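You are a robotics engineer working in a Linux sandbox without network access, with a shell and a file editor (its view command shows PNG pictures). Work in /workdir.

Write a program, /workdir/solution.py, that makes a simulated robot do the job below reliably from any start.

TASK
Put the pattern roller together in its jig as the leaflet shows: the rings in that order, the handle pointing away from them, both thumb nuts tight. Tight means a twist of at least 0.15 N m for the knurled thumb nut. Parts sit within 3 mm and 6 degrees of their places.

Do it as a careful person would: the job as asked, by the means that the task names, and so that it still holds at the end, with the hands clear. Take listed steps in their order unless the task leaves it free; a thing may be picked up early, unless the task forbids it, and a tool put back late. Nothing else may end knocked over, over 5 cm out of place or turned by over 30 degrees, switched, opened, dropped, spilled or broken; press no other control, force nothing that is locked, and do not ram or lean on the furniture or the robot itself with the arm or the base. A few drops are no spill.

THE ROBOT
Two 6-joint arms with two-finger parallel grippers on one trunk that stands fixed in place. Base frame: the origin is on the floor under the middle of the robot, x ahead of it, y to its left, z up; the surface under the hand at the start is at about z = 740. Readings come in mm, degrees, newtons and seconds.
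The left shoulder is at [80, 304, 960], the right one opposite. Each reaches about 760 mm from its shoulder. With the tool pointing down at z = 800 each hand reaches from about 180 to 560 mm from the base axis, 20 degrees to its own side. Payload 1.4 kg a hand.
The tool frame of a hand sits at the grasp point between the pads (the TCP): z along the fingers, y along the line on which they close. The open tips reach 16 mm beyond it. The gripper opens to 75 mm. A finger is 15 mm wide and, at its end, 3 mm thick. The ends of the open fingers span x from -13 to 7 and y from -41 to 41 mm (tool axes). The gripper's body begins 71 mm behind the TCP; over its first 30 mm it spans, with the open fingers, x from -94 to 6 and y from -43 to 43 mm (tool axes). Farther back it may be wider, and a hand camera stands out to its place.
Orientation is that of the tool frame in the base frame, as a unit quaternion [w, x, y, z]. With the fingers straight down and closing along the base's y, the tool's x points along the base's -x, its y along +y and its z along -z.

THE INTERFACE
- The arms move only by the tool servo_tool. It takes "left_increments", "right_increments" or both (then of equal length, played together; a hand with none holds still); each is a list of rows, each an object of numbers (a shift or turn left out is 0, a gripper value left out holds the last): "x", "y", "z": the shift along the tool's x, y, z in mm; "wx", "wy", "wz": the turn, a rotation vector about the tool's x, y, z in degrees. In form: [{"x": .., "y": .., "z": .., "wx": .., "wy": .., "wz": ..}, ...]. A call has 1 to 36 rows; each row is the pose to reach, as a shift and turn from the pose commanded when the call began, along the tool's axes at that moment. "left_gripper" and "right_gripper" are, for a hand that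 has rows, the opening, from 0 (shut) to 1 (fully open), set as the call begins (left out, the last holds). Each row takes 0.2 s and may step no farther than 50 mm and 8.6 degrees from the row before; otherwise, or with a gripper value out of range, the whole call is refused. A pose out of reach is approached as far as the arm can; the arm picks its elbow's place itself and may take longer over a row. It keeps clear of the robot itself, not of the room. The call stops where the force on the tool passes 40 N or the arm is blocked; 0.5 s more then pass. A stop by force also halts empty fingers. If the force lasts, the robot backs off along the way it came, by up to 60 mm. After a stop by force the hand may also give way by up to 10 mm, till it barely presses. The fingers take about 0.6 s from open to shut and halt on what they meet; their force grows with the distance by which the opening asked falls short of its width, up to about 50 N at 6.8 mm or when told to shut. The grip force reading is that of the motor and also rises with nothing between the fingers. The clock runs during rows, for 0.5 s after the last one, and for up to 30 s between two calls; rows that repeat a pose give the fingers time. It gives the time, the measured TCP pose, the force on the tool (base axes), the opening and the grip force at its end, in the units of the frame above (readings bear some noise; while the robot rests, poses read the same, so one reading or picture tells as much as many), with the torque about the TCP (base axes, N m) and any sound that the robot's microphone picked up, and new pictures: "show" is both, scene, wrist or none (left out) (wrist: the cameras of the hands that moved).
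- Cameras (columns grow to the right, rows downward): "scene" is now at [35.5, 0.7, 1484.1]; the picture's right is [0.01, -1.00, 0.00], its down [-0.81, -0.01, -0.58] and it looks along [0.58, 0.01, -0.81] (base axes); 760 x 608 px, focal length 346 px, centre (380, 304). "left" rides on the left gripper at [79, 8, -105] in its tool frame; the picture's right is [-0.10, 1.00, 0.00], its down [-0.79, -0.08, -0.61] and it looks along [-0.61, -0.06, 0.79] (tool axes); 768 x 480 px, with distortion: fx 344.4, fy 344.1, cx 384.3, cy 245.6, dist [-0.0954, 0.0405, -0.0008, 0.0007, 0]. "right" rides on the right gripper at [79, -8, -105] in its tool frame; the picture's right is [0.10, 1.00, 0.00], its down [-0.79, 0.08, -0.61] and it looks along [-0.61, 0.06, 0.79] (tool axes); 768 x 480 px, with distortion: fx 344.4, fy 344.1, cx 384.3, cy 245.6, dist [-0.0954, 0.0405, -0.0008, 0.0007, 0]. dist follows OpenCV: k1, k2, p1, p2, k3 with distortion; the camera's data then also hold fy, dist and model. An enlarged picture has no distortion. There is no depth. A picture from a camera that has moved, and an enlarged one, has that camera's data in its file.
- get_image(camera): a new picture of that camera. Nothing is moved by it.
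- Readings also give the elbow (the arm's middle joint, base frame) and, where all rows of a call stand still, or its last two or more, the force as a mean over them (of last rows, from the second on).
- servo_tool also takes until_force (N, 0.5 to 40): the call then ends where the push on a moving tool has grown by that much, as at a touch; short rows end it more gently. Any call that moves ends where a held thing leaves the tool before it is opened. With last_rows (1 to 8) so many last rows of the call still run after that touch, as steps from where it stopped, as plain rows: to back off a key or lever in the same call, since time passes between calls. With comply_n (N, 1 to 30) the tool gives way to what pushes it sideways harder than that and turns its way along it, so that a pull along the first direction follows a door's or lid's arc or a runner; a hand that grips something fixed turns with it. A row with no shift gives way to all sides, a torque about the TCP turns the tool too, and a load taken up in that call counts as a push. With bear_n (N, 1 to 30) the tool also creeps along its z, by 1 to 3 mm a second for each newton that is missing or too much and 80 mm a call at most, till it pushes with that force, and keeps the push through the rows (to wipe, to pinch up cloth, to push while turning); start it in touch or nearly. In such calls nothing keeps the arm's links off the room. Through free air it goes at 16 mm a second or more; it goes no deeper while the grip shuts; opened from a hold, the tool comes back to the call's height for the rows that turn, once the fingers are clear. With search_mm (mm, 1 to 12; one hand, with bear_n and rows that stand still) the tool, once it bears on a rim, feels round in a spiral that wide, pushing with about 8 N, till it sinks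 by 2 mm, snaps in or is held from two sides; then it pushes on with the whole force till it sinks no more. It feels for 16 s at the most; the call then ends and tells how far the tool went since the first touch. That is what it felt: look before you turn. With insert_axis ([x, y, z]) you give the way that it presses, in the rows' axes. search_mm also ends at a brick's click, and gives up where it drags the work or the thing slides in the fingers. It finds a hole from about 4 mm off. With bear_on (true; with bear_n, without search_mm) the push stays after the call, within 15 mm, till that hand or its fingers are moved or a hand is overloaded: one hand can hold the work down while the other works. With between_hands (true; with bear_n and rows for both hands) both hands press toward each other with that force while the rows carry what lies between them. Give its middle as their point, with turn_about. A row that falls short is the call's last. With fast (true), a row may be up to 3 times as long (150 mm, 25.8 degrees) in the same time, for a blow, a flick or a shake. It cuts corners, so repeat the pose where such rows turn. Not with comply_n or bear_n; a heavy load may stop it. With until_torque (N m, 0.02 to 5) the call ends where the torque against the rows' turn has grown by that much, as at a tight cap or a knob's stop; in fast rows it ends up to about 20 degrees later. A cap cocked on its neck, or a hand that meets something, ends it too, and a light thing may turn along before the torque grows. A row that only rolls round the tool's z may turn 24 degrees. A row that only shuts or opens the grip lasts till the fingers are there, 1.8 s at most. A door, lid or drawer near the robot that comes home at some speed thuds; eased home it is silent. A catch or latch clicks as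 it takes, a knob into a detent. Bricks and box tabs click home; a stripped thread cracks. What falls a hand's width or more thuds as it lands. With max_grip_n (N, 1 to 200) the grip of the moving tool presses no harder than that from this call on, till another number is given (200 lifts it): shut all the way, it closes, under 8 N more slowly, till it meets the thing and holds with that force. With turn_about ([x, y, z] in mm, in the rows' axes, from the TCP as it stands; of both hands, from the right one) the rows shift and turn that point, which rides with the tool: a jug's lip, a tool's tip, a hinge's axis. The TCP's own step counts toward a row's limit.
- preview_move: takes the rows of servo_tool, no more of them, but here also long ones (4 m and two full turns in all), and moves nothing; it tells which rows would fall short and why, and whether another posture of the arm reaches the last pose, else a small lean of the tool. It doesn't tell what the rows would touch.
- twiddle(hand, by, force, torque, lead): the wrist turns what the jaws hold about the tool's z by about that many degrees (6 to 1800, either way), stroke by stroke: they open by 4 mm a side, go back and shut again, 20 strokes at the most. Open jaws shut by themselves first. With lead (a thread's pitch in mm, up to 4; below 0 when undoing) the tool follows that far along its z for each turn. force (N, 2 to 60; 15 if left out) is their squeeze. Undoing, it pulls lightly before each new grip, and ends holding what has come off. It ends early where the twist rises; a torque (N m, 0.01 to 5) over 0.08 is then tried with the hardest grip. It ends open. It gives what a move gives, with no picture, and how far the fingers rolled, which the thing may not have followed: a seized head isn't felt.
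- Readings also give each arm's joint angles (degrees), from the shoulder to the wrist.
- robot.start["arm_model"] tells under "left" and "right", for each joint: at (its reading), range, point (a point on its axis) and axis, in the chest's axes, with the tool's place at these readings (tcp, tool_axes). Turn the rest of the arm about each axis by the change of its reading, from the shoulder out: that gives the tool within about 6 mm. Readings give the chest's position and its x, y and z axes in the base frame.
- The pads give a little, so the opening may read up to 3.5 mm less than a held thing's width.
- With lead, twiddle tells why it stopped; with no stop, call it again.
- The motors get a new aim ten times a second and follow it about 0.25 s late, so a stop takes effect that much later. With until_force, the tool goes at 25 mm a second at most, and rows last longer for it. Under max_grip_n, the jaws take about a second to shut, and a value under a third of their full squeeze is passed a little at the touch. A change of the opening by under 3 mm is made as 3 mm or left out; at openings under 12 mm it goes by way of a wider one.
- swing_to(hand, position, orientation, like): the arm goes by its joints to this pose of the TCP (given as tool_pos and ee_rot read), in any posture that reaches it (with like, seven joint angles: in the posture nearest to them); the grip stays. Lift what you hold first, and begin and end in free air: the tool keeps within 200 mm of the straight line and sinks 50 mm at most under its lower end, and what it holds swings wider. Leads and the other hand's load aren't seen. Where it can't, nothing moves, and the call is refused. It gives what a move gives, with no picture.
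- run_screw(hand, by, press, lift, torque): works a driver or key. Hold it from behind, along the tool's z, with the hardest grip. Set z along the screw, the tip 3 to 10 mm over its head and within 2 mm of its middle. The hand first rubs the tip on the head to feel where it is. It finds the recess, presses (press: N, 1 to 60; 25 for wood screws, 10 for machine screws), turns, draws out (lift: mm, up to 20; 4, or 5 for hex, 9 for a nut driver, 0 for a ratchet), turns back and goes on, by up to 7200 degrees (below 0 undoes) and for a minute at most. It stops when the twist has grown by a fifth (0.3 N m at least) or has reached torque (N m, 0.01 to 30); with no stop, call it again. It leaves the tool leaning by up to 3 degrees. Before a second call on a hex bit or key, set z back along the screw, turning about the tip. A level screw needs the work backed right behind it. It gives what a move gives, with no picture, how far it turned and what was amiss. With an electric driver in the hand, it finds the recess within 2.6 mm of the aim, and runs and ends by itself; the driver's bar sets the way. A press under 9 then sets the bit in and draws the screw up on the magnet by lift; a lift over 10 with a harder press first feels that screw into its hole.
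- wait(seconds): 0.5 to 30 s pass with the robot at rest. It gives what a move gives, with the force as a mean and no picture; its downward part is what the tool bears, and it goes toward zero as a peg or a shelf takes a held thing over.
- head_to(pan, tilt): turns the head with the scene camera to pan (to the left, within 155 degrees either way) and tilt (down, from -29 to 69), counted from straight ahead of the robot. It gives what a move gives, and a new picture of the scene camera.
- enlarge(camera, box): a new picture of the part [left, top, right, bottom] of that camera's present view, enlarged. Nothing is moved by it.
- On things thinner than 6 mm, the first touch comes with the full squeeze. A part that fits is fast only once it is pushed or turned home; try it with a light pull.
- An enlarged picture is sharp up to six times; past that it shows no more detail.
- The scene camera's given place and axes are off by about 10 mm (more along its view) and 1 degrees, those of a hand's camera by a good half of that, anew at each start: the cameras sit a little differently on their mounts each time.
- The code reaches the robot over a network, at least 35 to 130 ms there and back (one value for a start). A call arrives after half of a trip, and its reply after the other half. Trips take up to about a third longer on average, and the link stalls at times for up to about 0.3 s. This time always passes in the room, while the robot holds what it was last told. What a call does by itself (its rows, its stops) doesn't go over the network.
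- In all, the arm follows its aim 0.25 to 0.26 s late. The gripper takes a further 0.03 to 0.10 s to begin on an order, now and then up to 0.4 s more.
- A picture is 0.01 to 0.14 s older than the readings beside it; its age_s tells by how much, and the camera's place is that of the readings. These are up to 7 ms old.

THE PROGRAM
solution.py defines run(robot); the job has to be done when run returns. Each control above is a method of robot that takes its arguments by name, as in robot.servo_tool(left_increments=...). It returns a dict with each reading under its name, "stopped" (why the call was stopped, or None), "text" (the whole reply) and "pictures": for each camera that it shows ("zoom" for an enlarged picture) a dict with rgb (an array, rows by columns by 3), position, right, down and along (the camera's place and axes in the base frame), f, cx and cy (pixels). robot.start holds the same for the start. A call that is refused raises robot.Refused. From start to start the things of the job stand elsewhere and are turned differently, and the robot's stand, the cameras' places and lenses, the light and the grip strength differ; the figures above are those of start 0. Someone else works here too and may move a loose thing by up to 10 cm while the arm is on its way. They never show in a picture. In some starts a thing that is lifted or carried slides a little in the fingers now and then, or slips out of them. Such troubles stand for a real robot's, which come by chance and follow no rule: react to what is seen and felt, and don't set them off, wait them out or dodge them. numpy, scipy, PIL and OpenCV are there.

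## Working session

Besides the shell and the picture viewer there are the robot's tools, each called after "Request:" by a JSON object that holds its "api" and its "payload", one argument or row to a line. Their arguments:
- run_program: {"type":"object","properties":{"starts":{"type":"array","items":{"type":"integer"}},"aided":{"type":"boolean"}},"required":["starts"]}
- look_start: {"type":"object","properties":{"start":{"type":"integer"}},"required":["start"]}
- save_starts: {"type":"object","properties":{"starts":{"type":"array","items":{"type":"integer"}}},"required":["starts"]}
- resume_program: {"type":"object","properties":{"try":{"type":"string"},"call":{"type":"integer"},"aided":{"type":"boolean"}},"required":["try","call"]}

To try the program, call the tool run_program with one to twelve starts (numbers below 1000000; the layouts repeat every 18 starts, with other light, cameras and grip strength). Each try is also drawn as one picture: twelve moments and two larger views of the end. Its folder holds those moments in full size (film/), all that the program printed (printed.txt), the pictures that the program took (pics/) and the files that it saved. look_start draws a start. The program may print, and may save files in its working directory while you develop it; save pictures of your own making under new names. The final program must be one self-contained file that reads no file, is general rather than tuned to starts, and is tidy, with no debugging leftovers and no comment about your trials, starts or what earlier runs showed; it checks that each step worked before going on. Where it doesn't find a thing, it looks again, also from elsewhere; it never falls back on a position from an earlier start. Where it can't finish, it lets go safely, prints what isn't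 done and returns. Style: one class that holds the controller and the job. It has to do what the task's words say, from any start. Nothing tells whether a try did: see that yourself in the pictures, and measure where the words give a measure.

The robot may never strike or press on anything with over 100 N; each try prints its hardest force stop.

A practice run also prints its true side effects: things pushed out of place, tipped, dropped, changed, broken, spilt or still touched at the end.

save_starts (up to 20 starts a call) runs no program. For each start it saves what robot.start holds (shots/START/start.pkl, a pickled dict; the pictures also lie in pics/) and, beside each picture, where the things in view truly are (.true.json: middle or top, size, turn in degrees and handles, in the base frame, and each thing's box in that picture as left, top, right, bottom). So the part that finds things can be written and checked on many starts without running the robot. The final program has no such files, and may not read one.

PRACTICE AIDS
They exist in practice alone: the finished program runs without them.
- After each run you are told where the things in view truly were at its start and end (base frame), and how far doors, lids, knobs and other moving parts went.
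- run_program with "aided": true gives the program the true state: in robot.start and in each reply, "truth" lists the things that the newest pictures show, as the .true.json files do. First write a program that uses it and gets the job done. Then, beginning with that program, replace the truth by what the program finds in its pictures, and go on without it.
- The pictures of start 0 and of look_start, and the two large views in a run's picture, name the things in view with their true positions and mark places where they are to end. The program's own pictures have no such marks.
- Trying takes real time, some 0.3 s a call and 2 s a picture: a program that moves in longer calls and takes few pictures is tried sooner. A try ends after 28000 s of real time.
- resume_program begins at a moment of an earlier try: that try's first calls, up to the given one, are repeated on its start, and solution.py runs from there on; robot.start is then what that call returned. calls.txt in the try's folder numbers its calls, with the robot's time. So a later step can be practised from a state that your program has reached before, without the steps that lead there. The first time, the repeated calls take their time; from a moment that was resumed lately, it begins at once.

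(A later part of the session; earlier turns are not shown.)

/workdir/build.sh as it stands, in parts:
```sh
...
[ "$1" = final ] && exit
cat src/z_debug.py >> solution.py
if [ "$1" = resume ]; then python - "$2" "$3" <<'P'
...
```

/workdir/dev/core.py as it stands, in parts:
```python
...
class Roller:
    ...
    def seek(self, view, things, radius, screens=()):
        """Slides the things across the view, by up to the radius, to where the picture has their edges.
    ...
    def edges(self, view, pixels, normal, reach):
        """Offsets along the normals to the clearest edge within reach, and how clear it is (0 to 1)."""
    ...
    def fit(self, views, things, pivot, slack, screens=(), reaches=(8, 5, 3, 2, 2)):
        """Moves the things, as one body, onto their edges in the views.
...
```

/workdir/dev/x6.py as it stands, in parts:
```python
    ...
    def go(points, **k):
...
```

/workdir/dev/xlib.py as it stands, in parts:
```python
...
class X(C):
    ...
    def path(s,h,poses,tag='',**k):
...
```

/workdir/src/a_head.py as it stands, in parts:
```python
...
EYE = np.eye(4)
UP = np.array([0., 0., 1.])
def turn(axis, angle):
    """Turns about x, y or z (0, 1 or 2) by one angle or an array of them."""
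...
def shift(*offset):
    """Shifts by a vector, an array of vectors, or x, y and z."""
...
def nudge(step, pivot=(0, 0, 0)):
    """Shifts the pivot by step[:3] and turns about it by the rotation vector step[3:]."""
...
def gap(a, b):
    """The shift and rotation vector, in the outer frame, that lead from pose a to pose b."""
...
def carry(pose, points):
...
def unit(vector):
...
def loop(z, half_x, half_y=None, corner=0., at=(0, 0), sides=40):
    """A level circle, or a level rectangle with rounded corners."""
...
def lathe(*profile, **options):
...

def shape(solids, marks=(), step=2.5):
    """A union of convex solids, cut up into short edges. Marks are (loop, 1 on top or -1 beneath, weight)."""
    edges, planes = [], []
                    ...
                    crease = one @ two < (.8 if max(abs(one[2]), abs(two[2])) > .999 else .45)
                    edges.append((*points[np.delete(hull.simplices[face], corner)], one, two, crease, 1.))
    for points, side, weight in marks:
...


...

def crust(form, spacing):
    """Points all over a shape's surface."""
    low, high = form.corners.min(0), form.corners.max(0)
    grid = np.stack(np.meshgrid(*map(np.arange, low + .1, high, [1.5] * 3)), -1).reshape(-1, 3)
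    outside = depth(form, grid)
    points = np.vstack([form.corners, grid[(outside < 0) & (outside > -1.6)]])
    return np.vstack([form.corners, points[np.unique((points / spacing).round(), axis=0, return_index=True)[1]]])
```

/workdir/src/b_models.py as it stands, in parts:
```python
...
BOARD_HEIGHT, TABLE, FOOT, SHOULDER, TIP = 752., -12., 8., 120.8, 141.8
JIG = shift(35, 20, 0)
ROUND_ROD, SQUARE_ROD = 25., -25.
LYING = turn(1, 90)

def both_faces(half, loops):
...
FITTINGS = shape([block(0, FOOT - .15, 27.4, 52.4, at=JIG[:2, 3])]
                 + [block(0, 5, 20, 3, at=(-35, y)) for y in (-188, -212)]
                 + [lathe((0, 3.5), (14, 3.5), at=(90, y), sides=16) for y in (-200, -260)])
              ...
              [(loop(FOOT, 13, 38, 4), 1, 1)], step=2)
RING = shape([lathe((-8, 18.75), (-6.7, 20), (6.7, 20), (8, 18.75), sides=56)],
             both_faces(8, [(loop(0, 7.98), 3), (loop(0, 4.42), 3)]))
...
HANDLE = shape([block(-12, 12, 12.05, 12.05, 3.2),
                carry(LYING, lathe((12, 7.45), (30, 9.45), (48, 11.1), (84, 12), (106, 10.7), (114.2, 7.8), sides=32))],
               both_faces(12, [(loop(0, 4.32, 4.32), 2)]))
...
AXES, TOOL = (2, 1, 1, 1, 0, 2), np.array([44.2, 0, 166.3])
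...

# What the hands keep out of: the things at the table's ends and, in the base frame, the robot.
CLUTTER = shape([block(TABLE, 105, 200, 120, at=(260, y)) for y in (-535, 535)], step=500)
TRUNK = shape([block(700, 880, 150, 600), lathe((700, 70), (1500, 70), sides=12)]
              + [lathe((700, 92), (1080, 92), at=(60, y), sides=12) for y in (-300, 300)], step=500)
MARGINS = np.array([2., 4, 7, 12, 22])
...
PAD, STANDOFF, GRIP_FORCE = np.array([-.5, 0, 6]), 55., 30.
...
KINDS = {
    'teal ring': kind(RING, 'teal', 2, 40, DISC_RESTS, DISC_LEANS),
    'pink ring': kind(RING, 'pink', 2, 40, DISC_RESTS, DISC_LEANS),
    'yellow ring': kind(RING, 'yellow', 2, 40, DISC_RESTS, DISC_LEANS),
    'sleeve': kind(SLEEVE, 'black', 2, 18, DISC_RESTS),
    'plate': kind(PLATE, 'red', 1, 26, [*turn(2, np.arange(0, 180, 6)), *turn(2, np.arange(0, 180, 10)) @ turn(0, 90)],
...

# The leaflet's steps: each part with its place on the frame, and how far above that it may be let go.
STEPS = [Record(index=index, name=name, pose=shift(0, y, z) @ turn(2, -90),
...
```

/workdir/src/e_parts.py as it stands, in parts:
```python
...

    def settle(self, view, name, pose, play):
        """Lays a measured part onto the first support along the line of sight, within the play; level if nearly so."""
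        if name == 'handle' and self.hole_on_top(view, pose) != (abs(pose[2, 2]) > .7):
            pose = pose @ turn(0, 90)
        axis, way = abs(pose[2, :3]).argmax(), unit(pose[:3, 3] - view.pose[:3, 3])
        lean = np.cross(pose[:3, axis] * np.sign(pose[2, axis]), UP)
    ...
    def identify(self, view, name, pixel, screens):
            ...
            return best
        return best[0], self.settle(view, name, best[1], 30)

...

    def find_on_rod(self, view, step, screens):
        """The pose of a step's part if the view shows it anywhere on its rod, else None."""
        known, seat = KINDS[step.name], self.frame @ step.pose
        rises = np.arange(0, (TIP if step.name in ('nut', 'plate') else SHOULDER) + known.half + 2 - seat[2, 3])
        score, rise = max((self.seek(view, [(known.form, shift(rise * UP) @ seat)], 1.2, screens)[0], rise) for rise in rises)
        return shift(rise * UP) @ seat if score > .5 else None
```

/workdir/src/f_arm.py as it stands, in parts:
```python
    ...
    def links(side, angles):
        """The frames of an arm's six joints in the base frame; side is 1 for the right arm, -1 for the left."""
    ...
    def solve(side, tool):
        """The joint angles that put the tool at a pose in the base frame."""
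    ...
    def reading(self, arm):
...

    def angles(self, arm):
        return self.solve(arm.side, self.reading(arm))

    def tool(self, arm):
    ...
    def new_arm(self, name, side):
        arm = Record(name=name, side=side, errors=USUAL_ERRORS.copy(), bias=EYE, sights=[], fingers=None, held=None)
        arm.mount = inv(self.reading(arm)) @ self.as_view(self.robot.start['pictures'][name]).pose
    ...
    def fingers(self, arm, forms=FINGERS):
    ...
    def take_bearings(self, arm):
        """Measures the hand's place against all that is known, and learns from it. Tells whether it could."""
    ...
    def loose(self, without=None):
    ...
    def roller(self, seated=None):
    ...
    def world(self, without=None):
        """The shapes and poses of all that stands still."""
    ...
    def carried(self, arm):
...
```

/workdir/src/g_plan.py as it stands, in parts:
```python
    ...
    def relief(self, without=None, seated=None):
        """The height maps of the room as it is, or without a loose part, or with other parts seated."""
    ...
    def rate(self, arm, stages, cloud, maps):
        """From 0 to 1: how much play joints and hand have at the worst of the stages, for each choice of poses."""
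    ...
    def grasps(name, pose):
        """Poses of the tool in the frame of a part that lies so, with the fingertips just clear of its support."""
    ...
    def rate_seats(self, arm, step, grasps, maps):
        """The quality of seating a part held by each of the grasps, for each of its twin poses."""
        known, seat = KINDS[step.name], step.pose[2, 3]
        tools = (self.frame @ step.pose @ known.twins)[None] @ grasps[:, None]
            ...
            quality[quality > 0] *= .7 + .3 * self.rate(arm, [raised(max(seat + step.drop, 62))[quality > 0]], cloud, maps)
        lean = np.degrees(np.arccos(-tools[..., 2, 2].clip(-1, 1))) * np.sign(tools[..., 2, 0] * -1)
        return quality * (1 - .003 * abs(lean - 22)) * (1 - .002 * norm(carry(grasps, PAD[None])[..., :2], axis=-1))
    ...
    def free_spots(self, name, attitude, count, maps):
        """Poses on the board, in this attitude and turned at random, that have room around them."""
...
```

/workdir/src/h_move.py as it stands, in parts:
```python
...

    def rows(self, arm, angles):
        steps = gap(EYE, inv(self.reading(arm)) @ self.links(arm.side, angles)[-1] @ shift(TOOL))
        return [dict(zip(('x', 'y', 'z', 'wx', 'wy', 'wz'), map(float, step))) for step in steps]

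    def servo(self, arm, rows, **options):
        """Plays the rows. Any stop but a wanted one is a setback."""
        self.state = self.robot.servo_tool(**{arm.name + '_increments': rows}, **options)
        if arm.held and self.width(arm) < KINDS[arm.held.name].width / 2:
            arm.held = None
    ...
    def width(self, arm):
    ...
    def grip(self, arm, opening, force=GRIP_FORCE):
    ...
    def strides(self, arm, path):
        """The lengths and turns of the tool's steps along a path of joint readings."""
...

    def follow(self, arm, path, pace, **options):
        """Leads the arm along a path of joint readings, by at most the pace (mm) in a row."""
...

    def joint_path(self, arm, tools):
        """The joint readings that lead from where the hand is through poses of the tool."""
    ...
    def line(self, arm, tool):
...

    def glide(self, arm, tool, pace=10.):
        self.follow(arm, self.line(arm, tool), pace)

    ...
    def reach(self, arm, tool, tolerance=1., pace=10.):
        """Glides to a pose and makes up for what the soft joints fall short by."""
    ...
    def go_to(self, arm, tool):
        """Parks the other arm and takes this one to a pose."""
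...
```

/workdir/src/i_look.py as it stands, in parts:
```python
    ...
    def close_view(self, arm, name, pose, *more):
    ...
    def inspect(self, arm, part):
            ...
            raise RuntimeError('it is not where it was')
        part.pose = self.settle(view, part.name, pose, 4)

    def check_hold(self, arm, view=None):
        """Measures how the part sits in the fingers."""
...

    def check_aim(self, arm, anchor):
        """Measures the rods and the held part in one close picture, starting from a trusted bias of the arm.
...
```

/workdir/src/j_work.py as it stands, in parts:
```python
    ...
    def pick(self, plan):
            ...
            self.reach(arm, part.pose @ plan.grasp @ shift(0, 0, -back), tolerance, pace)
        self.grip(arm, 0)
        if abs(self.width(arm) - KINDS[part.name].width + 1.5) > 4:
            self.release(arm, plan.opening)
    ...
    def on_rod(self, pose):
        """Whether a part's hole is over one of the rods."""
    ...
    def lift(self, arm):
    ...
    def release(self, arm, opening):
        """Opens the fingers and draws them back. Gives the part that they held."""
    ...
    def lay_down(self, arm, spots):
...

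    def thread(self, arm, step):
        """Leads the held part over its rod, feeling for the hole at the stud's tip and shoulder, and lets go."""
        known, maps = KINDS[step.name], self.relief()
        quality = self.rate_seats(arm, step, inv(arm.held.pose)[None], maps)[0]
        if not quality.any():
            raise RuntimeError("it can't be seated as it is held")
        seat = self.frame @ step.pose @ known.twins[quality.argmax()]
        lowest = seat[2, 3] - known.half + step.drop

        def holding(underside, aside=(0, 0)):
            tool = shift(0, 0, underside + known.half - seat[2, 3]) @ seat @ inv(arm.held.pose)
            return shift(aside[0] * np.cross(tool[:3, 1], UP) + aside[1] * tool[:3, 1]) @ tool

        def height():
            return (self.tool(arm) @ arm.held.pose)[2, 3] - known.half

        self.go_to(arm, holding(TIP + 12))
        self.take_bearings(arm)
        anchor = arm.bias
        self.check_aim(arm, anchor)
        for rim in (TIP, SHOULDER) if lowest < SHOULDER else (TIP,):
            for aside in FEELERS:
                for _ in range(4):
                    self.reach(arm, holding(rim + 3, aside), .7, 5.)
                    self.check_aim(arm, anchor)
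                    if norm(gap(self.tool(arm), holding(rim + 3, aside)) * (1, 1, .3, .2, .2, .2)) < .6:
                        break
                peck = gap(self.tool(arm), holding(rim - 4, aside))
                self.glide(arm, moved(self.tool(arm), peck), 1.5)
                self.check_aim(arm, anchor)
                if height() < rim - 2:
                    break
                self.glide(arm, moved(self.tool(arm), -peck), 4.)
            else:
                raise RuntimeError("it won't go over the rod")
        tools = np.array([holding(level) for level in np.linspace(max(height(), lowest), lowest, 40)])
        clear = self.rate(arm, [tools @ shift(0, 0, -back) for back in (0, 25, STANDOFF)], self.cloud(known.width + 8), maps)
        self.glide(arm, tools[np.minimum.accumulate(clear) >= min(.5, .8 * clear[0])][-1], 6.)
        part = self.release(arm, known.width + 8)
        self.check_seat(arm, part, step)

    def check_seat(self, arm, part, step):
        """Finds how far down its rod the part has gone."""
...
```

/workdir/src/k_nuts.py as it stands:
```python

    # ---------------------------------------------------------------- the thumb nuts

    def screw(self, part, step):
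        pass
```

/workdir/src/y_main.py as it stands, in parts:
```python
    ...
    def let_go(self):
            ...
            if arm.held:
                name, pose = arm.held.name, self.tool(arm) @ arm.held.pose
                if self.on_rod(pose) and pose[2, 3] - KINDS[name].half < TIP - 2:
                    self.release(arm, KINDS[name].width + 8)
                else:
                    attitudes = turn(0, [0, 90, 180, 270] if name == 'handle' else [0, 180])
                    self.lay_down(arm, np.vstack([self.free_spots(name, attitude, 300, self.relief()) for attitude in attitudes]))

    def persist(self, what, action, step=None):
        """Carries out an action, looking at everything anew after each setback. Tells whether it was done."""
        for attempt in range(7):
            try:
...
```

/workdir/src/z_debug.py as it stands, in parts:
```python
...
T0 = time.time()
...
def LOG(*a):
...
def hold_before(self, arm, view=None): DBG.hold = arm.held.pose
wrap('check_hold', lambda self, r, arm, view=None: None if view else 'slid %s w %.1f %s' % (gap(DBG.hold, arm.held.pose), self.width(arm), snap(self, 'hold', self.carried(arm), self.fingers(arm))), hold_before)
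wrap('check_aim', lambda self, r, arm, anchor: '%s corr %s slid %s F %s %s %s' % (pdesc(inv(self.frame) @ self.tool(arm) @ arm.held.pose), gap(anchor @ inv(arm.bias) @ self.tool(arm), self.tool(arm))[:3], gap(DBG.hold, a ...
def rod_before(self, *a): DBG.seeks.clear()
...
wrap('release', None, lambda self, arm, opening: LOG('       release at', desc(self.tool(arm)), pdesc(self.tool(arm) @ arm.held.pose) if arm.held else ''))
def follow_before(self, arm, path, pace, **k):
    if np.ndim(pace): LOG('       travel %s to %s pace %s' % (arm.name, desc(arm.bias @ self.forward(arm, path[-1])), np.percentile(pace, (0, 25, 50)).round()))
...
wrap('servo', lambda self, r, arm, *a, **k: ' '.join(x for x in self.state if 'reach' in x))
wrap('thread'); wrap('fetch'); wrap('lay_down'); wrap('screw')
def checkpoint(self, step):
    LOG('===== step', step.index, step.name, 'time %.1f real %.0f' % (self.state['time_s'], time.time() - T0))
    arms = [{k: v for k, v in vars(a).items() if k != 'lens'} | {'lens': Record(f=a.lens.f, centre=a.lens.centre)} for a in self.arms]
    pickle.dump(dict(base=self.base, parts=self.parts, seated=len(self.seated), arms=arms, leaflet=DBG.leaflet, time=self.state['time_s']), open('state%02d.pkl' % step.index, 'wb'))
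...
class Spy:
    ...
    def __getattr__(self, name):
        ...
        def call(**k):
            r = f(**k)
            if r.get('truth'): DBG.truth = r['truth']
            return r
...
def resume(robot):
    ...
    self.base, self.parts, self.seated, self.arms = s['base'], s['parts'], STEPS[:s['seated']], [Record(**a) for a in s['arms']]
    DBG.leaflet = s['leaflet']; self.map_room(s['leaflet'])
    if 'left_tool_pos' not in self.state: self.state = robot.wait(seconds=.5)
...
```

```bash
cd /workdir && cp -r src src_v4 && python - <<'P'
import re
def sub(f,a,b,n=1):
    s=open('src/'+f).read(); assert s.count(a)>=1,(f,a); open('src/'+f,'w').write(s.replace(a,b) if n==0 else s.replace(a,b,n))
def cut(f,start,end,new):
    s=open('src/'+f).read(); i=s.index(start); j=s.index(end,i) if end else len(s); open('src/'+f,'w').write(s[:i]+new+s[j:])
# shapes
sub('a_head.py','''def shape(solids, marks=(), step=2.5):
    """A union of convex solids, cut up into short edges. Marks are (loop, 1 on top or -1 beneath, weight)."""''','''def shape(solids, marks=(), step=2.5, trust=1.):
    """A union of convex solids, cut up into short edges whose weight is the trust.

    Marks are further edges: (loop, 1 on top or -1 beneath, weight)."""''')
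sub('a_head.py',"one, two, crease, 1.))","one, two, crease, trust))")
sub('a_head.py',"0)\n\n\n\n\ndef crust","0)\n\n\ndef crust")
cut('b_models.py',"RING = shape(","BUSH =","""RING = shape([lathe((-8.05, 18.3), (-6.9, 19.4), (6.9, 19.4), (8.05, 18.3), sides=56)],
             both_faces(8.05, [(loop(0, 18.3, sides=56), 1), (loop(0, 7.98), 3), (loop(0, 4.42), 3)]), trust=.4)
""")
sub('b_models.py',"lathe((12, 7.45), (30, 9.45), (48, 11.1), (84, 12), (106, 10.7), (114.2, 7.8), sides=32)","lathe((12, 7.5), (45, 11), (85, 12), (108, 10.4), (114, 5.1), sides=32)")
sub('b_models.py',"2, 2, DISC" if 0 else "'teal', 2, 40,","'teal', 2, 39,"); sub('b_models.py',"'pink', 2, 40,","'pink', 2, 39,"); sub('b_models.py',"'yellow', 2, 40,","'yellow', 2, 39,")
sub('b_models.py',"\n\n\n# What the hands keep out of","""
# The play between the first joint's motor and its link, either way.
BACKLASH = .13

# What the hands keep out of""")
cut('b_models.py',"# The leaflet's steps",None,'''

def step_of(index, name, y, z):
    """A step of the leaflet: a part's seat on the frame, the rims that its underside passes, and where it is let go."""
    half = KINDS[name].half
    rims = [rim for rim in (TIP, SHOULDER) if rim > z - half + 5]
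    drop = {'handle': 1., 'plate': 3., 'nut': 7.}.get(name) or np.clip(SHOULDER - 10 + half - z, 3.5, 50)
    return Record(index=index, name=name, pose=shift(0, y, z) @ turn(2, -90), rims=rims, drop=drop)


STEPS = [step_of(index, *seat) for index, seat in enumerate([
    ('bush', ROUND_ROD, 12), ('sleeve', SQUARE_ROD, 30), ('teal ring', ROUND_ROD, 24), ('yellow ring', ROUND_ROD, 40),
    ('pink ring', ROUND_ROD, 56), ('handle', SQUARE_ROD, 64), ('pink ring', ROUND_ROD, 72), ('teal ring', ROUND_ROD, 88),
    ('yellow ring', ROUND_ROD, 104), ('bush', ROUND_ROD, 116), ('sleeve', SQUARE_ROD, 98), ('plate', 0, 124.5),
    ('nut', ROUND_ROD, 135.5), ('nut', SQUARE_ROD, 135.5)])]
# Where to feel for a hole, along and across the camera's line of sight.
FEELERS = [(0, 0), (0, 0), (-.6, 0), (.6, 0), (0, 0), (-1.2, 0), (1.2, 0), (0, .6), (0, -.6), (0, 0)]
# The twists at which a nut counts as run down and as tight, in N m.
SNUG, TIGHT = .12, .25


''')
sub('b_models.py',"}\n\n\n\ndef step_of","}\n\n\ndef step_of")
# settling
sub('e_parts.py','''    def settle(self, view, name, pose, play):
        """Lays a measured part onto the first support along the line of sight, within the play; level if nearly so."""''','''    def settle(self, view, name, pose, way, play):
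        """Lays a measured part onto the first support along a way, within the play; level if nearly so."""''')
sub('e_parts.py',"axis, way = abs(pose[2, :3]).argmax(), unit(pose[:3, 3] - view.pose[:3, 3])","axis = abs(pose[2, :3]).argmax()")
sub('e_parts.py',"self.settle(view, name, best[1], 30)","self.settle(view, name, best[1], unit(best[1][:3, 3] - view.pose[:3, 3]), 30)")
sub('i_look.py',"self.settle(view, part.name, pose, 4)","self.settle(view, part.name, pose, -UP, 2.5)")
cut('e_parts.py',"    def find_on_rod",None,'''    def find_on_rod(self, view, step, screens):
        """The pose of a step's part if the view shows it anywhere on its rod, else None."""
        known, seat = KINDS[step.name], step.pose[2, 3]
        rises = np.arange(0, step.rims[-1] + known.half + 2 - seat, 1.5)
        poses = [self.frame @ shift(rise * UP) @ step.pose for rise in rises]
        if step.name == 'handle':
            poses += [poses[-1] @ shift(0, 0, rise) @ turn(1, droop) for rise in (0, 2) for droop in (5, 10, 15)]
        tries = [(*self.seek(view, [(known.form, pose)], 1.5, screens), pose) for pose in poses]
        score, _, pose = max(tries, key=lambda found: found[0])
        if score < .5:
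            return None
        return self.fit([view], [(known.form, pose)], pose[:3, 3], (.1, .1, 2, .1, .1, .1), screens)[0] @ pose
''')
# backlash
sub('f_arm.py','''    def angles(self, arm):
        return self.solve(arm.side, self.reading(arm))
''','''    def motors(self, arm):
        return self.solve(arm.side, self.reading(arm))

    def angles(self, arm):
        return self.motors(arm) + (arm.play, 0, 0, 0, 0, 0)
''')
sub('f_arm.py',"bias=EYE, sights=[], fingers=None, held=None)","bias=EYE, sights=[], fingers=None, held=None,\n                     play=0., scatter=np.zeros(6), doubt=1.)")
cut('h_move.py',"    def rows(","    def servo(",'''    def rows(self, arm, angles):
        tools = self.links(arm.side, np.vstack([self.motors(arm) - arm.scatter, angles]))[-1] @ shift(TOOL)
        steps = gap(EYE, inv(tools[0]) @ tools[1:])
        return [dict(zip(('x', 'y', 'z', 'wx', 'wy', 'wz'), map(float, step))) for step in steps]

''')
sub('h_move.py','''**options)
        if arm.held and''','''**options)
        if self.state['stopped']:
            arm.scatter = np.zeros(6)
        if arm.held and''')
cut('h_move.py',"    def follow(","    def joint_path(",'''    def follow(self, arm, path, pace, spin=6.5, pushing=False, **options):
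        """Leads the arm along a path of joint readings, by at most the pace (mm) and spin in a row.

        The arm lands with some scatter. Only what it misses beyond that is made up for in the next move,
        and nothing of what it misses while pushing."""
        length, angle = self.strides(arm, path)
        clock = np.r_[0, np.cumsum(np.maximum(length / pace, angle / spin) + 1e-6)]
        ticks = np.linspace(0, clock[-1], int(clock[-1]) + 2)[1:]
        aims = np.array([np.interp(ticks, clock, joint) for joint in path.T]).T
        link, lead = path[0, 0], -arm.play
        for aim in aims:
            if abs(aim[0] - link) > .04:
                link, lead = aim[0], BACKLASH * np.sign(aim[0] - link)
            aim[0] += lead
        for piece in np.array_split(aims, len(aims) // 30 + 1):
            link = self.angles(arm)[0]
            self.servo(arm, self.rows(arm, np.vstack([piece, piece[-1]])), **options)
            motors = self.motors(arm)
            for motor in *piece[:0 if self.state['stopped'] else -2, 0], motors[0]:
                link = np.clip(link, motor - BACKLASH, motor + BACKLASH)
            arm.play = link - motors[0]
            if self.state['stopped']:
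                return
            arm.doubt += .15 + (.08 * length.sum() + .2 * angle.sum()) ** 2
            gain = 0 if pushing else arm.doubt / (arm.doubt + 1)
            arm.scatter, arm.doubt = (1 - gain) * (motors - piece[-1]), (1 - gain) * arm.doubt

''')
sub('h_move.py','''    def glide(self, arm, tool, pace=10.):
        self.follow(arm, self.line(arm, tool), pace)''','''    def glide(self, arm, tool, pace=10., **options):
        self.follow(arm, self.line(arm, tool), pace, **options)''')
cut('g_plan.py',"        known, seat = KINDS[step.name], step.pose[2, 3]","        lean = np.degrees",'''        known = KINDS[step.name]
        tools = (self.frame @ step.pose @ known.twins)[None] @ grasps[:, None]
        hover = TIP + 8 + known.half - step.pose[2, 3]
        stages = [shift(0, 0, rise) @ tools for rise in np.linspace(step.drop, hover, 3)]
        stages += [stages[0] @ shift(0, 0, -back) for back in (25, STANDOFF)]
        quality = self.rate(arm, stages, self.cloud(known.width + 8), maps)
''')
cut('i_look.py',"    def check_aim(",None,'''    def sight_rods(self, arm, anchor, view, screens):
        """Corrects a trusted bias of the arm by where the view shows the rods.

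        The joints' play is small: what goes beyond it is the frame leaning in its jig, and isn't followed."""
        things = [(FITTINGS, EYE), *self.roller([step for step in self.seated if step.name == 'plate'])]
        screens = screens + self.fingers(arm) + self.roller([step for step in self.seated if step.name != 'plate'])[1:]
        slide, pivot = self.seek(view, things, 3, screens)[1], self.frame[:3, :] @ (0, 0, SHOULDER + 10, 1)
        motion, share, _ = self.fit([view], [(form, slide @ pose) for form, pose in things], pivot,
                                    (1, 1, 1, .25, .25, .25), screens, (8, 5, 3, 2, 2))
        if share > .45:
            error = gap(motion @ slide @ shift(pivot), shift(pivot))
            arm.bias = nudge(error * min(1, 2 / norm(error[:3])), pivot) @ anchor
            view.pose = arm.bias @ inv(anchor) @ view.pose

    def check_aim(self, arm, anchor):
        """Measures the held part and the rods in one close picture."""
        arm.bias = anchor
        view = self.close_view(arm, arm.held.name, self.tool(arm) @ arm.held.pose, carry(self.frame, ROD_ENDS))
        self.check_hold(arm, view)
        self.sight_rods(arm, anchor, view, self.carried(arm))
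''')
sub('b_models.py',"LYING = turn(1, 90)","ROD_ENDS = np.array([(0, y, z) for y in (-33, 33) for z in (100, TIP + 3)])\nLYING = turn(1, 90)")
cut('j_work.py',"    def thread(","    def check_seat(",'''    def thread(self, arm, step):
        """Leads the held part over its rod, feeling for the hole at the stud's tip and shoulder, and lets go."""
        known = KINDS[step.name]
        quality = self.rate_seats(arm, step, inv(arm.held.pose)[None], self.relief())[0]
        if not quality.any():
            raise RuntimeError("it can't be seated as it is held")
        seat = step.pose @ known.twins[quality.argmax()]
        lowest = seat[2, 3] - known.half + step.drop

        def holding(underside, aside=(0, 0)):
            tool = self.frame @ shift(0, 0, underside + known.half - seat[2, 3]) @ seat @ inv(arm.held.pose)
            return shift(aside[0] * np.cross(tool[:3, 1], UP) + aside[1] * tool[:3, 1]) @ tool

        def height():
            return (inv(self.frame) @ self.tool(arm) @ arm.held.pose)[2, 3] - known.half

        def line_up(underside, aside):
            for _ in range(4):
                self.glide(arm, holding(underside, aside), 5.)
                self.check_aim(arm, anchor)
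                if norm(gap(self.tool(arm), holding(underside, aside)) * (1, 1, .4, .3, .3, .3)) < .9:
                    break

        def sink(underside, aside, pace):
            levels = np.linspace(height(), max(underside, lowest), 8)
            self.follow(arm, self.joint_path(arm, [holding(level, aside) for level in levels]), pace, pushing=True)
            self.check_hold(arm)
            return height() < levels[-1] + 2.3

        self.go_to(arm, holding(TIP + 10))
        self.take_bearings(arm)
        anchor = arm.bias
        self.check_aim(arm, anchor)
        for rim in step.rims:
            for aside in FEELERS:
                line_up(rim + 3.5, aside)
                if sink(rim - 4.5, aside, 1.5) and (lowest > rim - 7 or sink(rim - 10, aside, 2.5)):
                    break
            else:
                raise RuntimeError("it won't go over the rod")
        for _ in range(10):
            if height() < lowest + 2.3:
                break
            if not sink(height() - (12 if step.name == 'handle' else 25), (0, 0), 4.):
                self.glide(arm, holding(height() + 3), 4.)
                self.take_bearings(arm)
        self.check_seat(arm, self.release(arm, known.width + 8), step)

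''')
cut('j_work.py',"        seat = self.frame @ step.pose\n        view",None,'''        corners = carry(part.pose, KINDS[step.name].form.corners)
        view = self.close_view(arm, step.name, self.frame @ step.pose, corners)
        pose = self.find_on_rod(view, step, self.world(part)[1:] + self.fingers(arm))
        if pose is None:
            raise RuntimeError('it is not to be seen on its rod')
        part.pose = pose
''')
sub('j_work.py',"        self.grip(arm, 0)\n","        self.grip(arm, 0, 45 if part.name == 'handle' else GRIP_FORCE)\n")
cut('y_main.py',"                name, pose = arm.held.name","    def persist(",'''                name, pose = arm.held.name, self.tool(arm) @ arm.held.pose
                if self.on_rod(pose) and pose[2, 3] - KINDS[name].half < STEPS[len(self.seated)].rims[-1] - 5:
                    self.release(arm, KINDS[name].width + 8)
                else:
                    self.lift(arm)
                    attitudes, maps = turn(0, [0, 90, 180, 270] if name == 'handle' else [0, 180]), self.relief()
                    self.lay_down(arm, np.vstack([self.free_spots(name, attitude, 300, maps) for attitude in attitudes]))

''')
open('src/k_nuts.py','w').write('''
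    # ---------------------------------------------------------------- the thumb nuts

    @staticmethod
    def around(nut, lean, headings):
        """Poses of the tool with the pads on the knurl of an upright nut."""
        return shift(nut[:3, 3] + 3 * UP) @ turn(2, headings) @ turn(1, 180 - lean) @ shift(.5, 0, -10)

    def plan_strokes(self, part, step):
        """The arm, lean and span of headings with which a nut is best turned."""
        maps, cloud, headings = self.relief(part), self.cloud(KINDS['nut'].width + 9), np.arange(180, -181, -10)
        plans = [Record(quality=0.)]
        for arm in self.arms:
            for lean in range(5, 56, 5):
                top, bottom = (self.around(pose, lean, headings) for pose in (part.pose, self.frame @ step.pose))
                quality = self.rate(arm, [bottom, top, top @ shift(0, 0, -25)], cloud, maps)
                for count in range(5, 14):
                    worst = np.lib.stride_tricks.sliding_window_view(quality, count).min(1)
                    k = worst.argmax()
                    plans.append(Record(quality=worst[k] * count ** .5 * (1 - abs(lean - 12) / 60), arm=arm, lean=lean,
                                        headings=np.linspace(headings[k], headings[k + count - 1], 4 * count - 3)))
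        return max(plans, key=lambda plan: plan.quality)

    def sight_nut(self, arm, part, step):
        """Takes the hand's bearings on the frame and gives the nut's height above its seat."""
        self.take_bearings(arm)
        view = self.close_view(arm, 'nut', part.pose, carry(self.frame, ROD_ENDS))
        self.sight_rods(arm, arm.bias, view, self.loose())
        pose = self.find_on_rod(view, step, self.world(part)[1:] + self.fingers(arm))
        if pose is None:
            raise RuntimeError('it is not to be seen on its stud')
        part.pose = pose
        return pose[2, 3] - (self.frame @ step.pose)[2, 3]

    def stroke(self, plan, part, headings, force, torque, spin):
        """Grips a nut, turns it clockwise and lets go. Gives the turn after which it took the torque, else None."""
        arm, tools = plan.arm, self.around(part.pose, plan.lean, headings)
        self.reach(arm, tools[0], 1.2, 5.)
        self.grip(arm, 0, force)
        if abs(self.width(arm) - KINDS['nut'].width) > 4:
            self.grip(arm, KINDS['nut'].width + 9)
            raise RuntimeError('the fingers missed it')
        self.follow(arm, self.joint_path(arm, tools[1:]), 20., spin, until_torque=torque)
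        stopped, turned = self.state['stopped'], norm(gap(tools, self.tool(arm) @ np.tile(EYE, (len(tools), 1, 1)))[:, 3:], axis=1).argmin()
        self.grip(arm, KINDS['nut'].width + 9)
        self.follow(arm, self.joint_path(arm, tools[turned::-1]), 20., 7.5)
        return headings[0] - headings[turned] if stopped else None

    def screw(self, part, step):
        """Runs a nut down its stud, stroke by stroke, and tightens it."""
        plan = self.plan_strokes(part, step)
        if not plan.quality:
            raise RuntimeError('no hand can turn it')
        arm = plan.arm
        self.grip(arm, KINDS['nut'].width + 9)
        self.go_to(arm, self.around(part.pose, plan.lean, plan.headings[0]) @ shift(0, 0, -25))
        height = self.sight_nut(arm, part, step)
        for count in range(1, 80):
            met = self.stroke(plan, part, plan.headings, 15, SNUG, 5.) is not None
            if met or count % 3 == 0:
                height = self.sight_nut(arm, part, step)
            if met and height < 1.2 and self.stroke(plan, part, plan.headings[:13], 45, TIGHT, 1.2) is not None:
                break
        else:
            raise RuntimeError("it won't get tight")
        self.glide(arm, self.tool(arm) @ shift(0, 0, -25))
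''')
# debug layer
sub('z_debug.py',"    DBG.leaflet = s['leaflet'];","    for a in self.arms: vars(a).setdefault('play', 0.); vars(a).setdefault('scatter', np.zeros(6)); vars(a).setdefault('doubt', 1.)\n    DBG.leaflet = s['leaflet'];")
sub('z_debug.py',"def follow_before(self, arm, path, pace, **k):","def follow_before(self, arm, path, pace, *a, **k):\n    DBG.pushing = k.get('pushing')")
cut('z_debug.py',"wrap('check_hold'","wrap('check_aim'","""wrap('check_hold', lambda self, r, arm, view=None: None if view else '%s slid %s w %.1f F %s %s %s' % ('SINK ' + pdesc(inv(self.frame) @ self.tool(arm) @ arm.held.pose) if DBG.pushing else '', gap(DBG.hold, arm.held.pose)[[0, 1, 2, 4]], self.width(arm), np.array(self.state[arm.name + '_wrist_force']).round(), snap(self, 'hold', self.carried(arm), self.fingers(arm)), true_of(arm.held.name, (self.tool(arm) @ arm.held.pose)[:3, 3])), hold_before)
""")
sub('z_debug.py',"wrap('thread');","""wrap('sight_nut', lambda self, r, *a: 'height %.2f' % r)
wrap('plan_strokes', lambda self, r, *a: 'q%.2f %s lean %s %s' % (r.quality, r.arm.name, r.lean, r.headings[[0, -1]]) if r.quality else 'none')
wrap('stroke', lambda self, r, plan, part, h, *a: '%s %s | %s | %s' % (a, r, DBG.stroke, true_of('frame', JIG[:3, 3] + 70 * UP)))
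def stroke_after(self, r, arm, path, *a, **k):
    if 'until_torque' in k: DBG.stroke = 'at %s T %s F %s w %.1f %s %s' % (desc(inv(self.frame) @ self.tool(arm) @ shift(-.5, 0, 10)), (np.array(self.state[arm.name + '_ft_torque']) * 100).round(), np.array(self.state[arm.name + '_wrist_force']).round(), self.width(arm), self.state['stopped'], true_of('frame', JIG[:3, 3] + 70 * UP))
wrap('follow', stroke_after)
wrap('thread');""")
sub('z_debug.py',"time.time() - T0))\n    arms","time.time() - T0), true_of('frame', JIG[:3, 3] + 70 * UP))\n    arms")
sub('z_debug.py',"            if r.get('truth')","            for line in r.get('text', '').split('\\n'):\n                if 'sound' in line or 'heard' in line: LOG('       SOUND', line)\n            if r.get('truth')")
P
./build.sh && cd dev && python t5.py; cat fake.py t18.py t19.py
```

```text
18 4.5s 
19 3.2s  [teal ring 0.80 [0.88 0.42 0.95] 30/29] [yellow ring 0.88 [-0.11  1.18  0.7 ] 18/19]
20 3.9s 
21 4.1s  [handle 0.70 [-0.04 -0.31  0.  ] 0/0]
22 4.5s 
23 4.4s 
24 3.0s 
25 2.9s 
26 4.1s  [yellow ring 0.82 [ 0.56 -0.12  0.41] 33/31]
27 7.1s 
28 3.1s 
29 3.1s 
30 3.2s 
31 3.8s 
32 3.0s 
33 3.7s 
34 4.5s  [yellow ring 0.83 [ 0.19 -0.45 -0.11] 33/31] [bush 0.69 [-0.28 -0.02  0.05] 0/0]
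35 4.2s 
from lab import *
class Fake:
    def __init__(s,start):
        s.L,s.o=data.load(start); s.start=s.L[0][1]; s.tiles=[(p,k['box']) for t,p,r,k in s.o if t=='tile']
        f=sorted(glob.glob(data.folder(start)+'/pics/*_scene.png'))[-1]
        s.whole=[r for t,r,k in s.L if t=='head_to'][0]['pictures']['scene']; s.whole['rgb']=cv2.imread(f)[...,::-1].copy()
    def enlarge(s,camera,box):
        p,b=min(s.tiles,key=lambda t:np.abs(np.array(t[1])-box).sum()); return {'pictures':{'zoom':p}}
def scene(s):
    r=Roller.__new__(Roller); r.robot=Fake(s); r.bench=740.
    v=r.mosaic(r.as_view(r.robot.whole),np.array([[x,y,740] for x in(200,760) for y in(-560,600)]))
    B=r.find_board(v); v.pose=inv(B)@v.pose; r.base=inv(B); v.rgb*=r.white_gain(v).astype(np.float32)
    return r,v,B
def truthparts(s):
    T=data.truth(s); b=np.array([t for t in T if 'board' in t['name']][0]['centre']); b[2]=752; out=[]
    for t in T:
        k=[n for n in('teal p','yellow','pink','bush','sleeve','nut','plate','handle') if n in t['name']]
        if not k: continue
        k=k[0].split()[0]; P=shift(np.array(t['centre'])-b)@turn(2,t['yaw'])
        if k=='handle': P=P@shift(-51,0,0)
        if not any(o[0]==k and norm(o[1][:3,3]-P[:3,3])<15 for o in out): out.append((k,P,t['tilt']))
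    return b,out
FORM=dict(teal=RING,yellow=RING,pink=RING,bush=BUSH,sleeve=SLEEVE,nut=NUT,plate=PLATE,handle=HANDLE)
def resid(r,v,form,P,screens=(),reach=3):
    """local points, local outward-ish offset vectors (mm)"""
    p,a,w=r.outline(v,[(form,P)],screens)
    if len(p)<3: return np.zeros((0,8))
    u,n,seen=r.across(v,p,a); off,st=r.edges(v,u,n,reach); d=r.project(v,p)[1]
    N=unit(np.c_[n,-(n*(u-v.centre)).sum(1)/v.f]@v.pose[:3,:3].T)
    return np.c_[carry(inv(P),p),N@P[:3,:3],off*d/v.f,st*(seen>.3)]
from t13 import *
def calibrated(s):
    r=prepared(s); r.views=[]
    for arm in r.arms:
        for t,p,rd,k in sorted(r.robot.o,key=lambda o:not o[0].startswith('fing')):
            if not t.endswith(arm.name): continue
            r.state=rd; r.robot.enlarge=lambda **k:{'pictures':{'zoom':p}}
            if t.startswith('fing'): r.sight_fingers(arm); continue
            r.views.append((r.take_bearings(arm),r.fingers(arm)))
    return r
if __name__=='__main__':
  ims=[]
  for s in (18,21,27):
    r,v,B=scene(s); r=calibrated(s); P=[p.pose for p in r.parts if p.name=='handle'][0]
    for w,F in [(v,[])]+sorted([x for x in r.views if x[0]],key=lambda x:norm(r.project(x[0],P[:3,3]+50*P[:3,0])[0]-[384,150]))[:2]:
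        u=r.project(w,carry(P,HANDLE.corners))[0]; c=((u.min(0)+u.max(0))/2); R=int(np.ptp(u,axis=0).max()/2+12); z=500/(2*R)
        M=np.array([[z,0,250-z*c[0]],[0,z,250-z*c[1]]]); im=cv2.warpAffine(w.rgb,M,(500,500),flags=cv2.INTER_CUBIC).clip(0,255).astype(np.uint8)
        for q in r.project(w,r.outline(w,[(HANDLE,P)])[0])[0]: cv2.circle(im,tuple((M@[*q,1]).astype(int)),1,(0,255,0),-1)
        ims.append(im)
  show(ims,3)
from t18 import *
from t17 import desc
def best_pick(r,part,maps): return max(q.max() for _,q,_ in r.pick_options(part,maps)[1])
for s in map(int,sys.argv[1:]):
    r=calibrated(s); [setattr(a,"bias",EYE) for a in r.arms]; r.shunned=[]; r.map_room(r.leaflet); print('==',s,(inv(r.base)[:3,3]+[35,20,0]).round())
    for part in r.parts:
        last=[st for st in STEPS if st.name==part.name][-1]
        now=best_pick(r,part,r.relief(part)); later=best_pick(r,part,r.relief(part,STEPS[:last.index]))
        if later<.5 or now<.5:
            pl=r.plan_relay(part,last)
            print('  %-11s %s now %.2f later %.2f relay %.2f'%(part.name,part.pose[:3,3].round(),now,later,pl.quality),(pl.arm.name,desc(part.pose@pl.grasp),pl.spot[:3,3].round()) if pl.quality else '')
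```

```bash
cd /workdir && sed -i 's/for attempt in range(7)/for attempt in range(3)/' src/y_main.py && ./build.sh
```

```text
(no output)
```

Request:
{"api": "run_program", "payload": {
  "starts": [5],
  "aided": true
}}

```text
start 5: the program ran to its end; ended at 481 s after 450 calls; force stops 0; side effects: none; picture: runs/018_start5/film.png
truly, at the start (base frame, mm): white bush middle [307.0, 98.0, 756.0], turned -147.0 degrees; teal pattern ring middle [520.0, 287.0, 760.0], turned -128.0 degrees; yellow pattern ring middle [463.0, 127.0, 760.0], turned 38.0 degrees; pink pattern ring middle [477.0, 198.0, 760.0], turned 76.0 degrees; pink pattern ring middle [241.0, 139.0, 760.0], turned -16.0 degrees; teal pattern ring middle [282.0, 356.0, 760.0], turned -131.0 degrees; yellow pattern ring middle [277.0, 226.0, 760.0], turned -40.0 degrees; white bush middle [362.0, 28.0, 756.0], turned 169.0 degrees; black sleeve middle [264.0, -154.0, 774.0], turned -9.0 degrees; black sleeve middle [450.0, -327.0, 774.0], turned 103.0 degrees; wooden handle middle [410.0, -181.0, 764.0], turned -93.0 degrees; side plate middle [350.0, -180.0, 761.0], turned -87.0 degrees; knurled thumb nut middle [476.0, -11.0, 759.0], turned -126.0 degrees; knurled thumb nut middle [481.0, -69.0, 759.0], turned -68.0 degrees; roller frame middle [420.0, 40.0, 823.0], turned -90.0 degrees; roller project board middle [385.0, 20.0, 753.0], turned -90.0 degrees
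truly, at the end (base frame, mm): white bush middle [420.0, 65.0, 764.0], turned 152.0 degrees; teal pattern ring middle [303.0, 278.0, 760.0], turned -13.0 degrees; yellow pattern ring middle [463.0, 127.0, 760.0], turned 38.0 degrees; pink pattern ring middle [477.0, 198.0, 760.0], turned 76.0 degrees; pink pattern ring middle [241.0, 139.0, 760.0], turned -16.0 degrees; teal pattern ring middle [282.0, 356.0, 760.0], turned -131.0 degrees; yellow pattern ring middle [277.0, 226.0, 760.0], turned -40.0 degrees; white bush middle [362.0, 28.0, 756.0], turned 169.0 degrees; black sleeve middle [421.0, 15.0, 782.0], turned 49.0 degrees; black sleeve middle [450.0, -327.0, 774.0], turned 103.0 degrees; wooden handle middle [410.0, -181.0, 764.0], turned -93.0 degrees; side plate middle [350.0, -180.0, 761.0], turned -87.0 degrees; knurled thumb nut middle [476.0, -11.0, 759.0], turned -126.0 degrees; knurled thumb nut middle [481.0, -69.0, 759.0], turned -69.0 degrees; teal t-shirt middle [579.0, -496.0, 772.0], its own corners (two of the hem, then the upper outer ends) [[491.0, -504.0, 742.0], [564.0, -491.0, 741.0], [624.0, -594.0, 741.0], [520.0, -420.0, 741.0]], the middle of its top edge [666.0, -519.0, 742.0], 21% lying open; spotted cloth middle [582.0, 521.0, 755.0], its own corners [[718.0, 591.0, 741.0], [503.0, 601.0, 741.0], [455.0, 443.0, 741.0], [698.0, 453.0, 742.0]], 38% lying open
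Step 3, teal ring: it won't go over the rod
Step 3, teal ring: it won't go over the rod
Step 3, teal ring: it won't go over the rod
Not done: teal ring, yellow ring, pink ring, handle, pink ring, teal ring, yellow ring, bush, sleeve, plate, nut, nut
```

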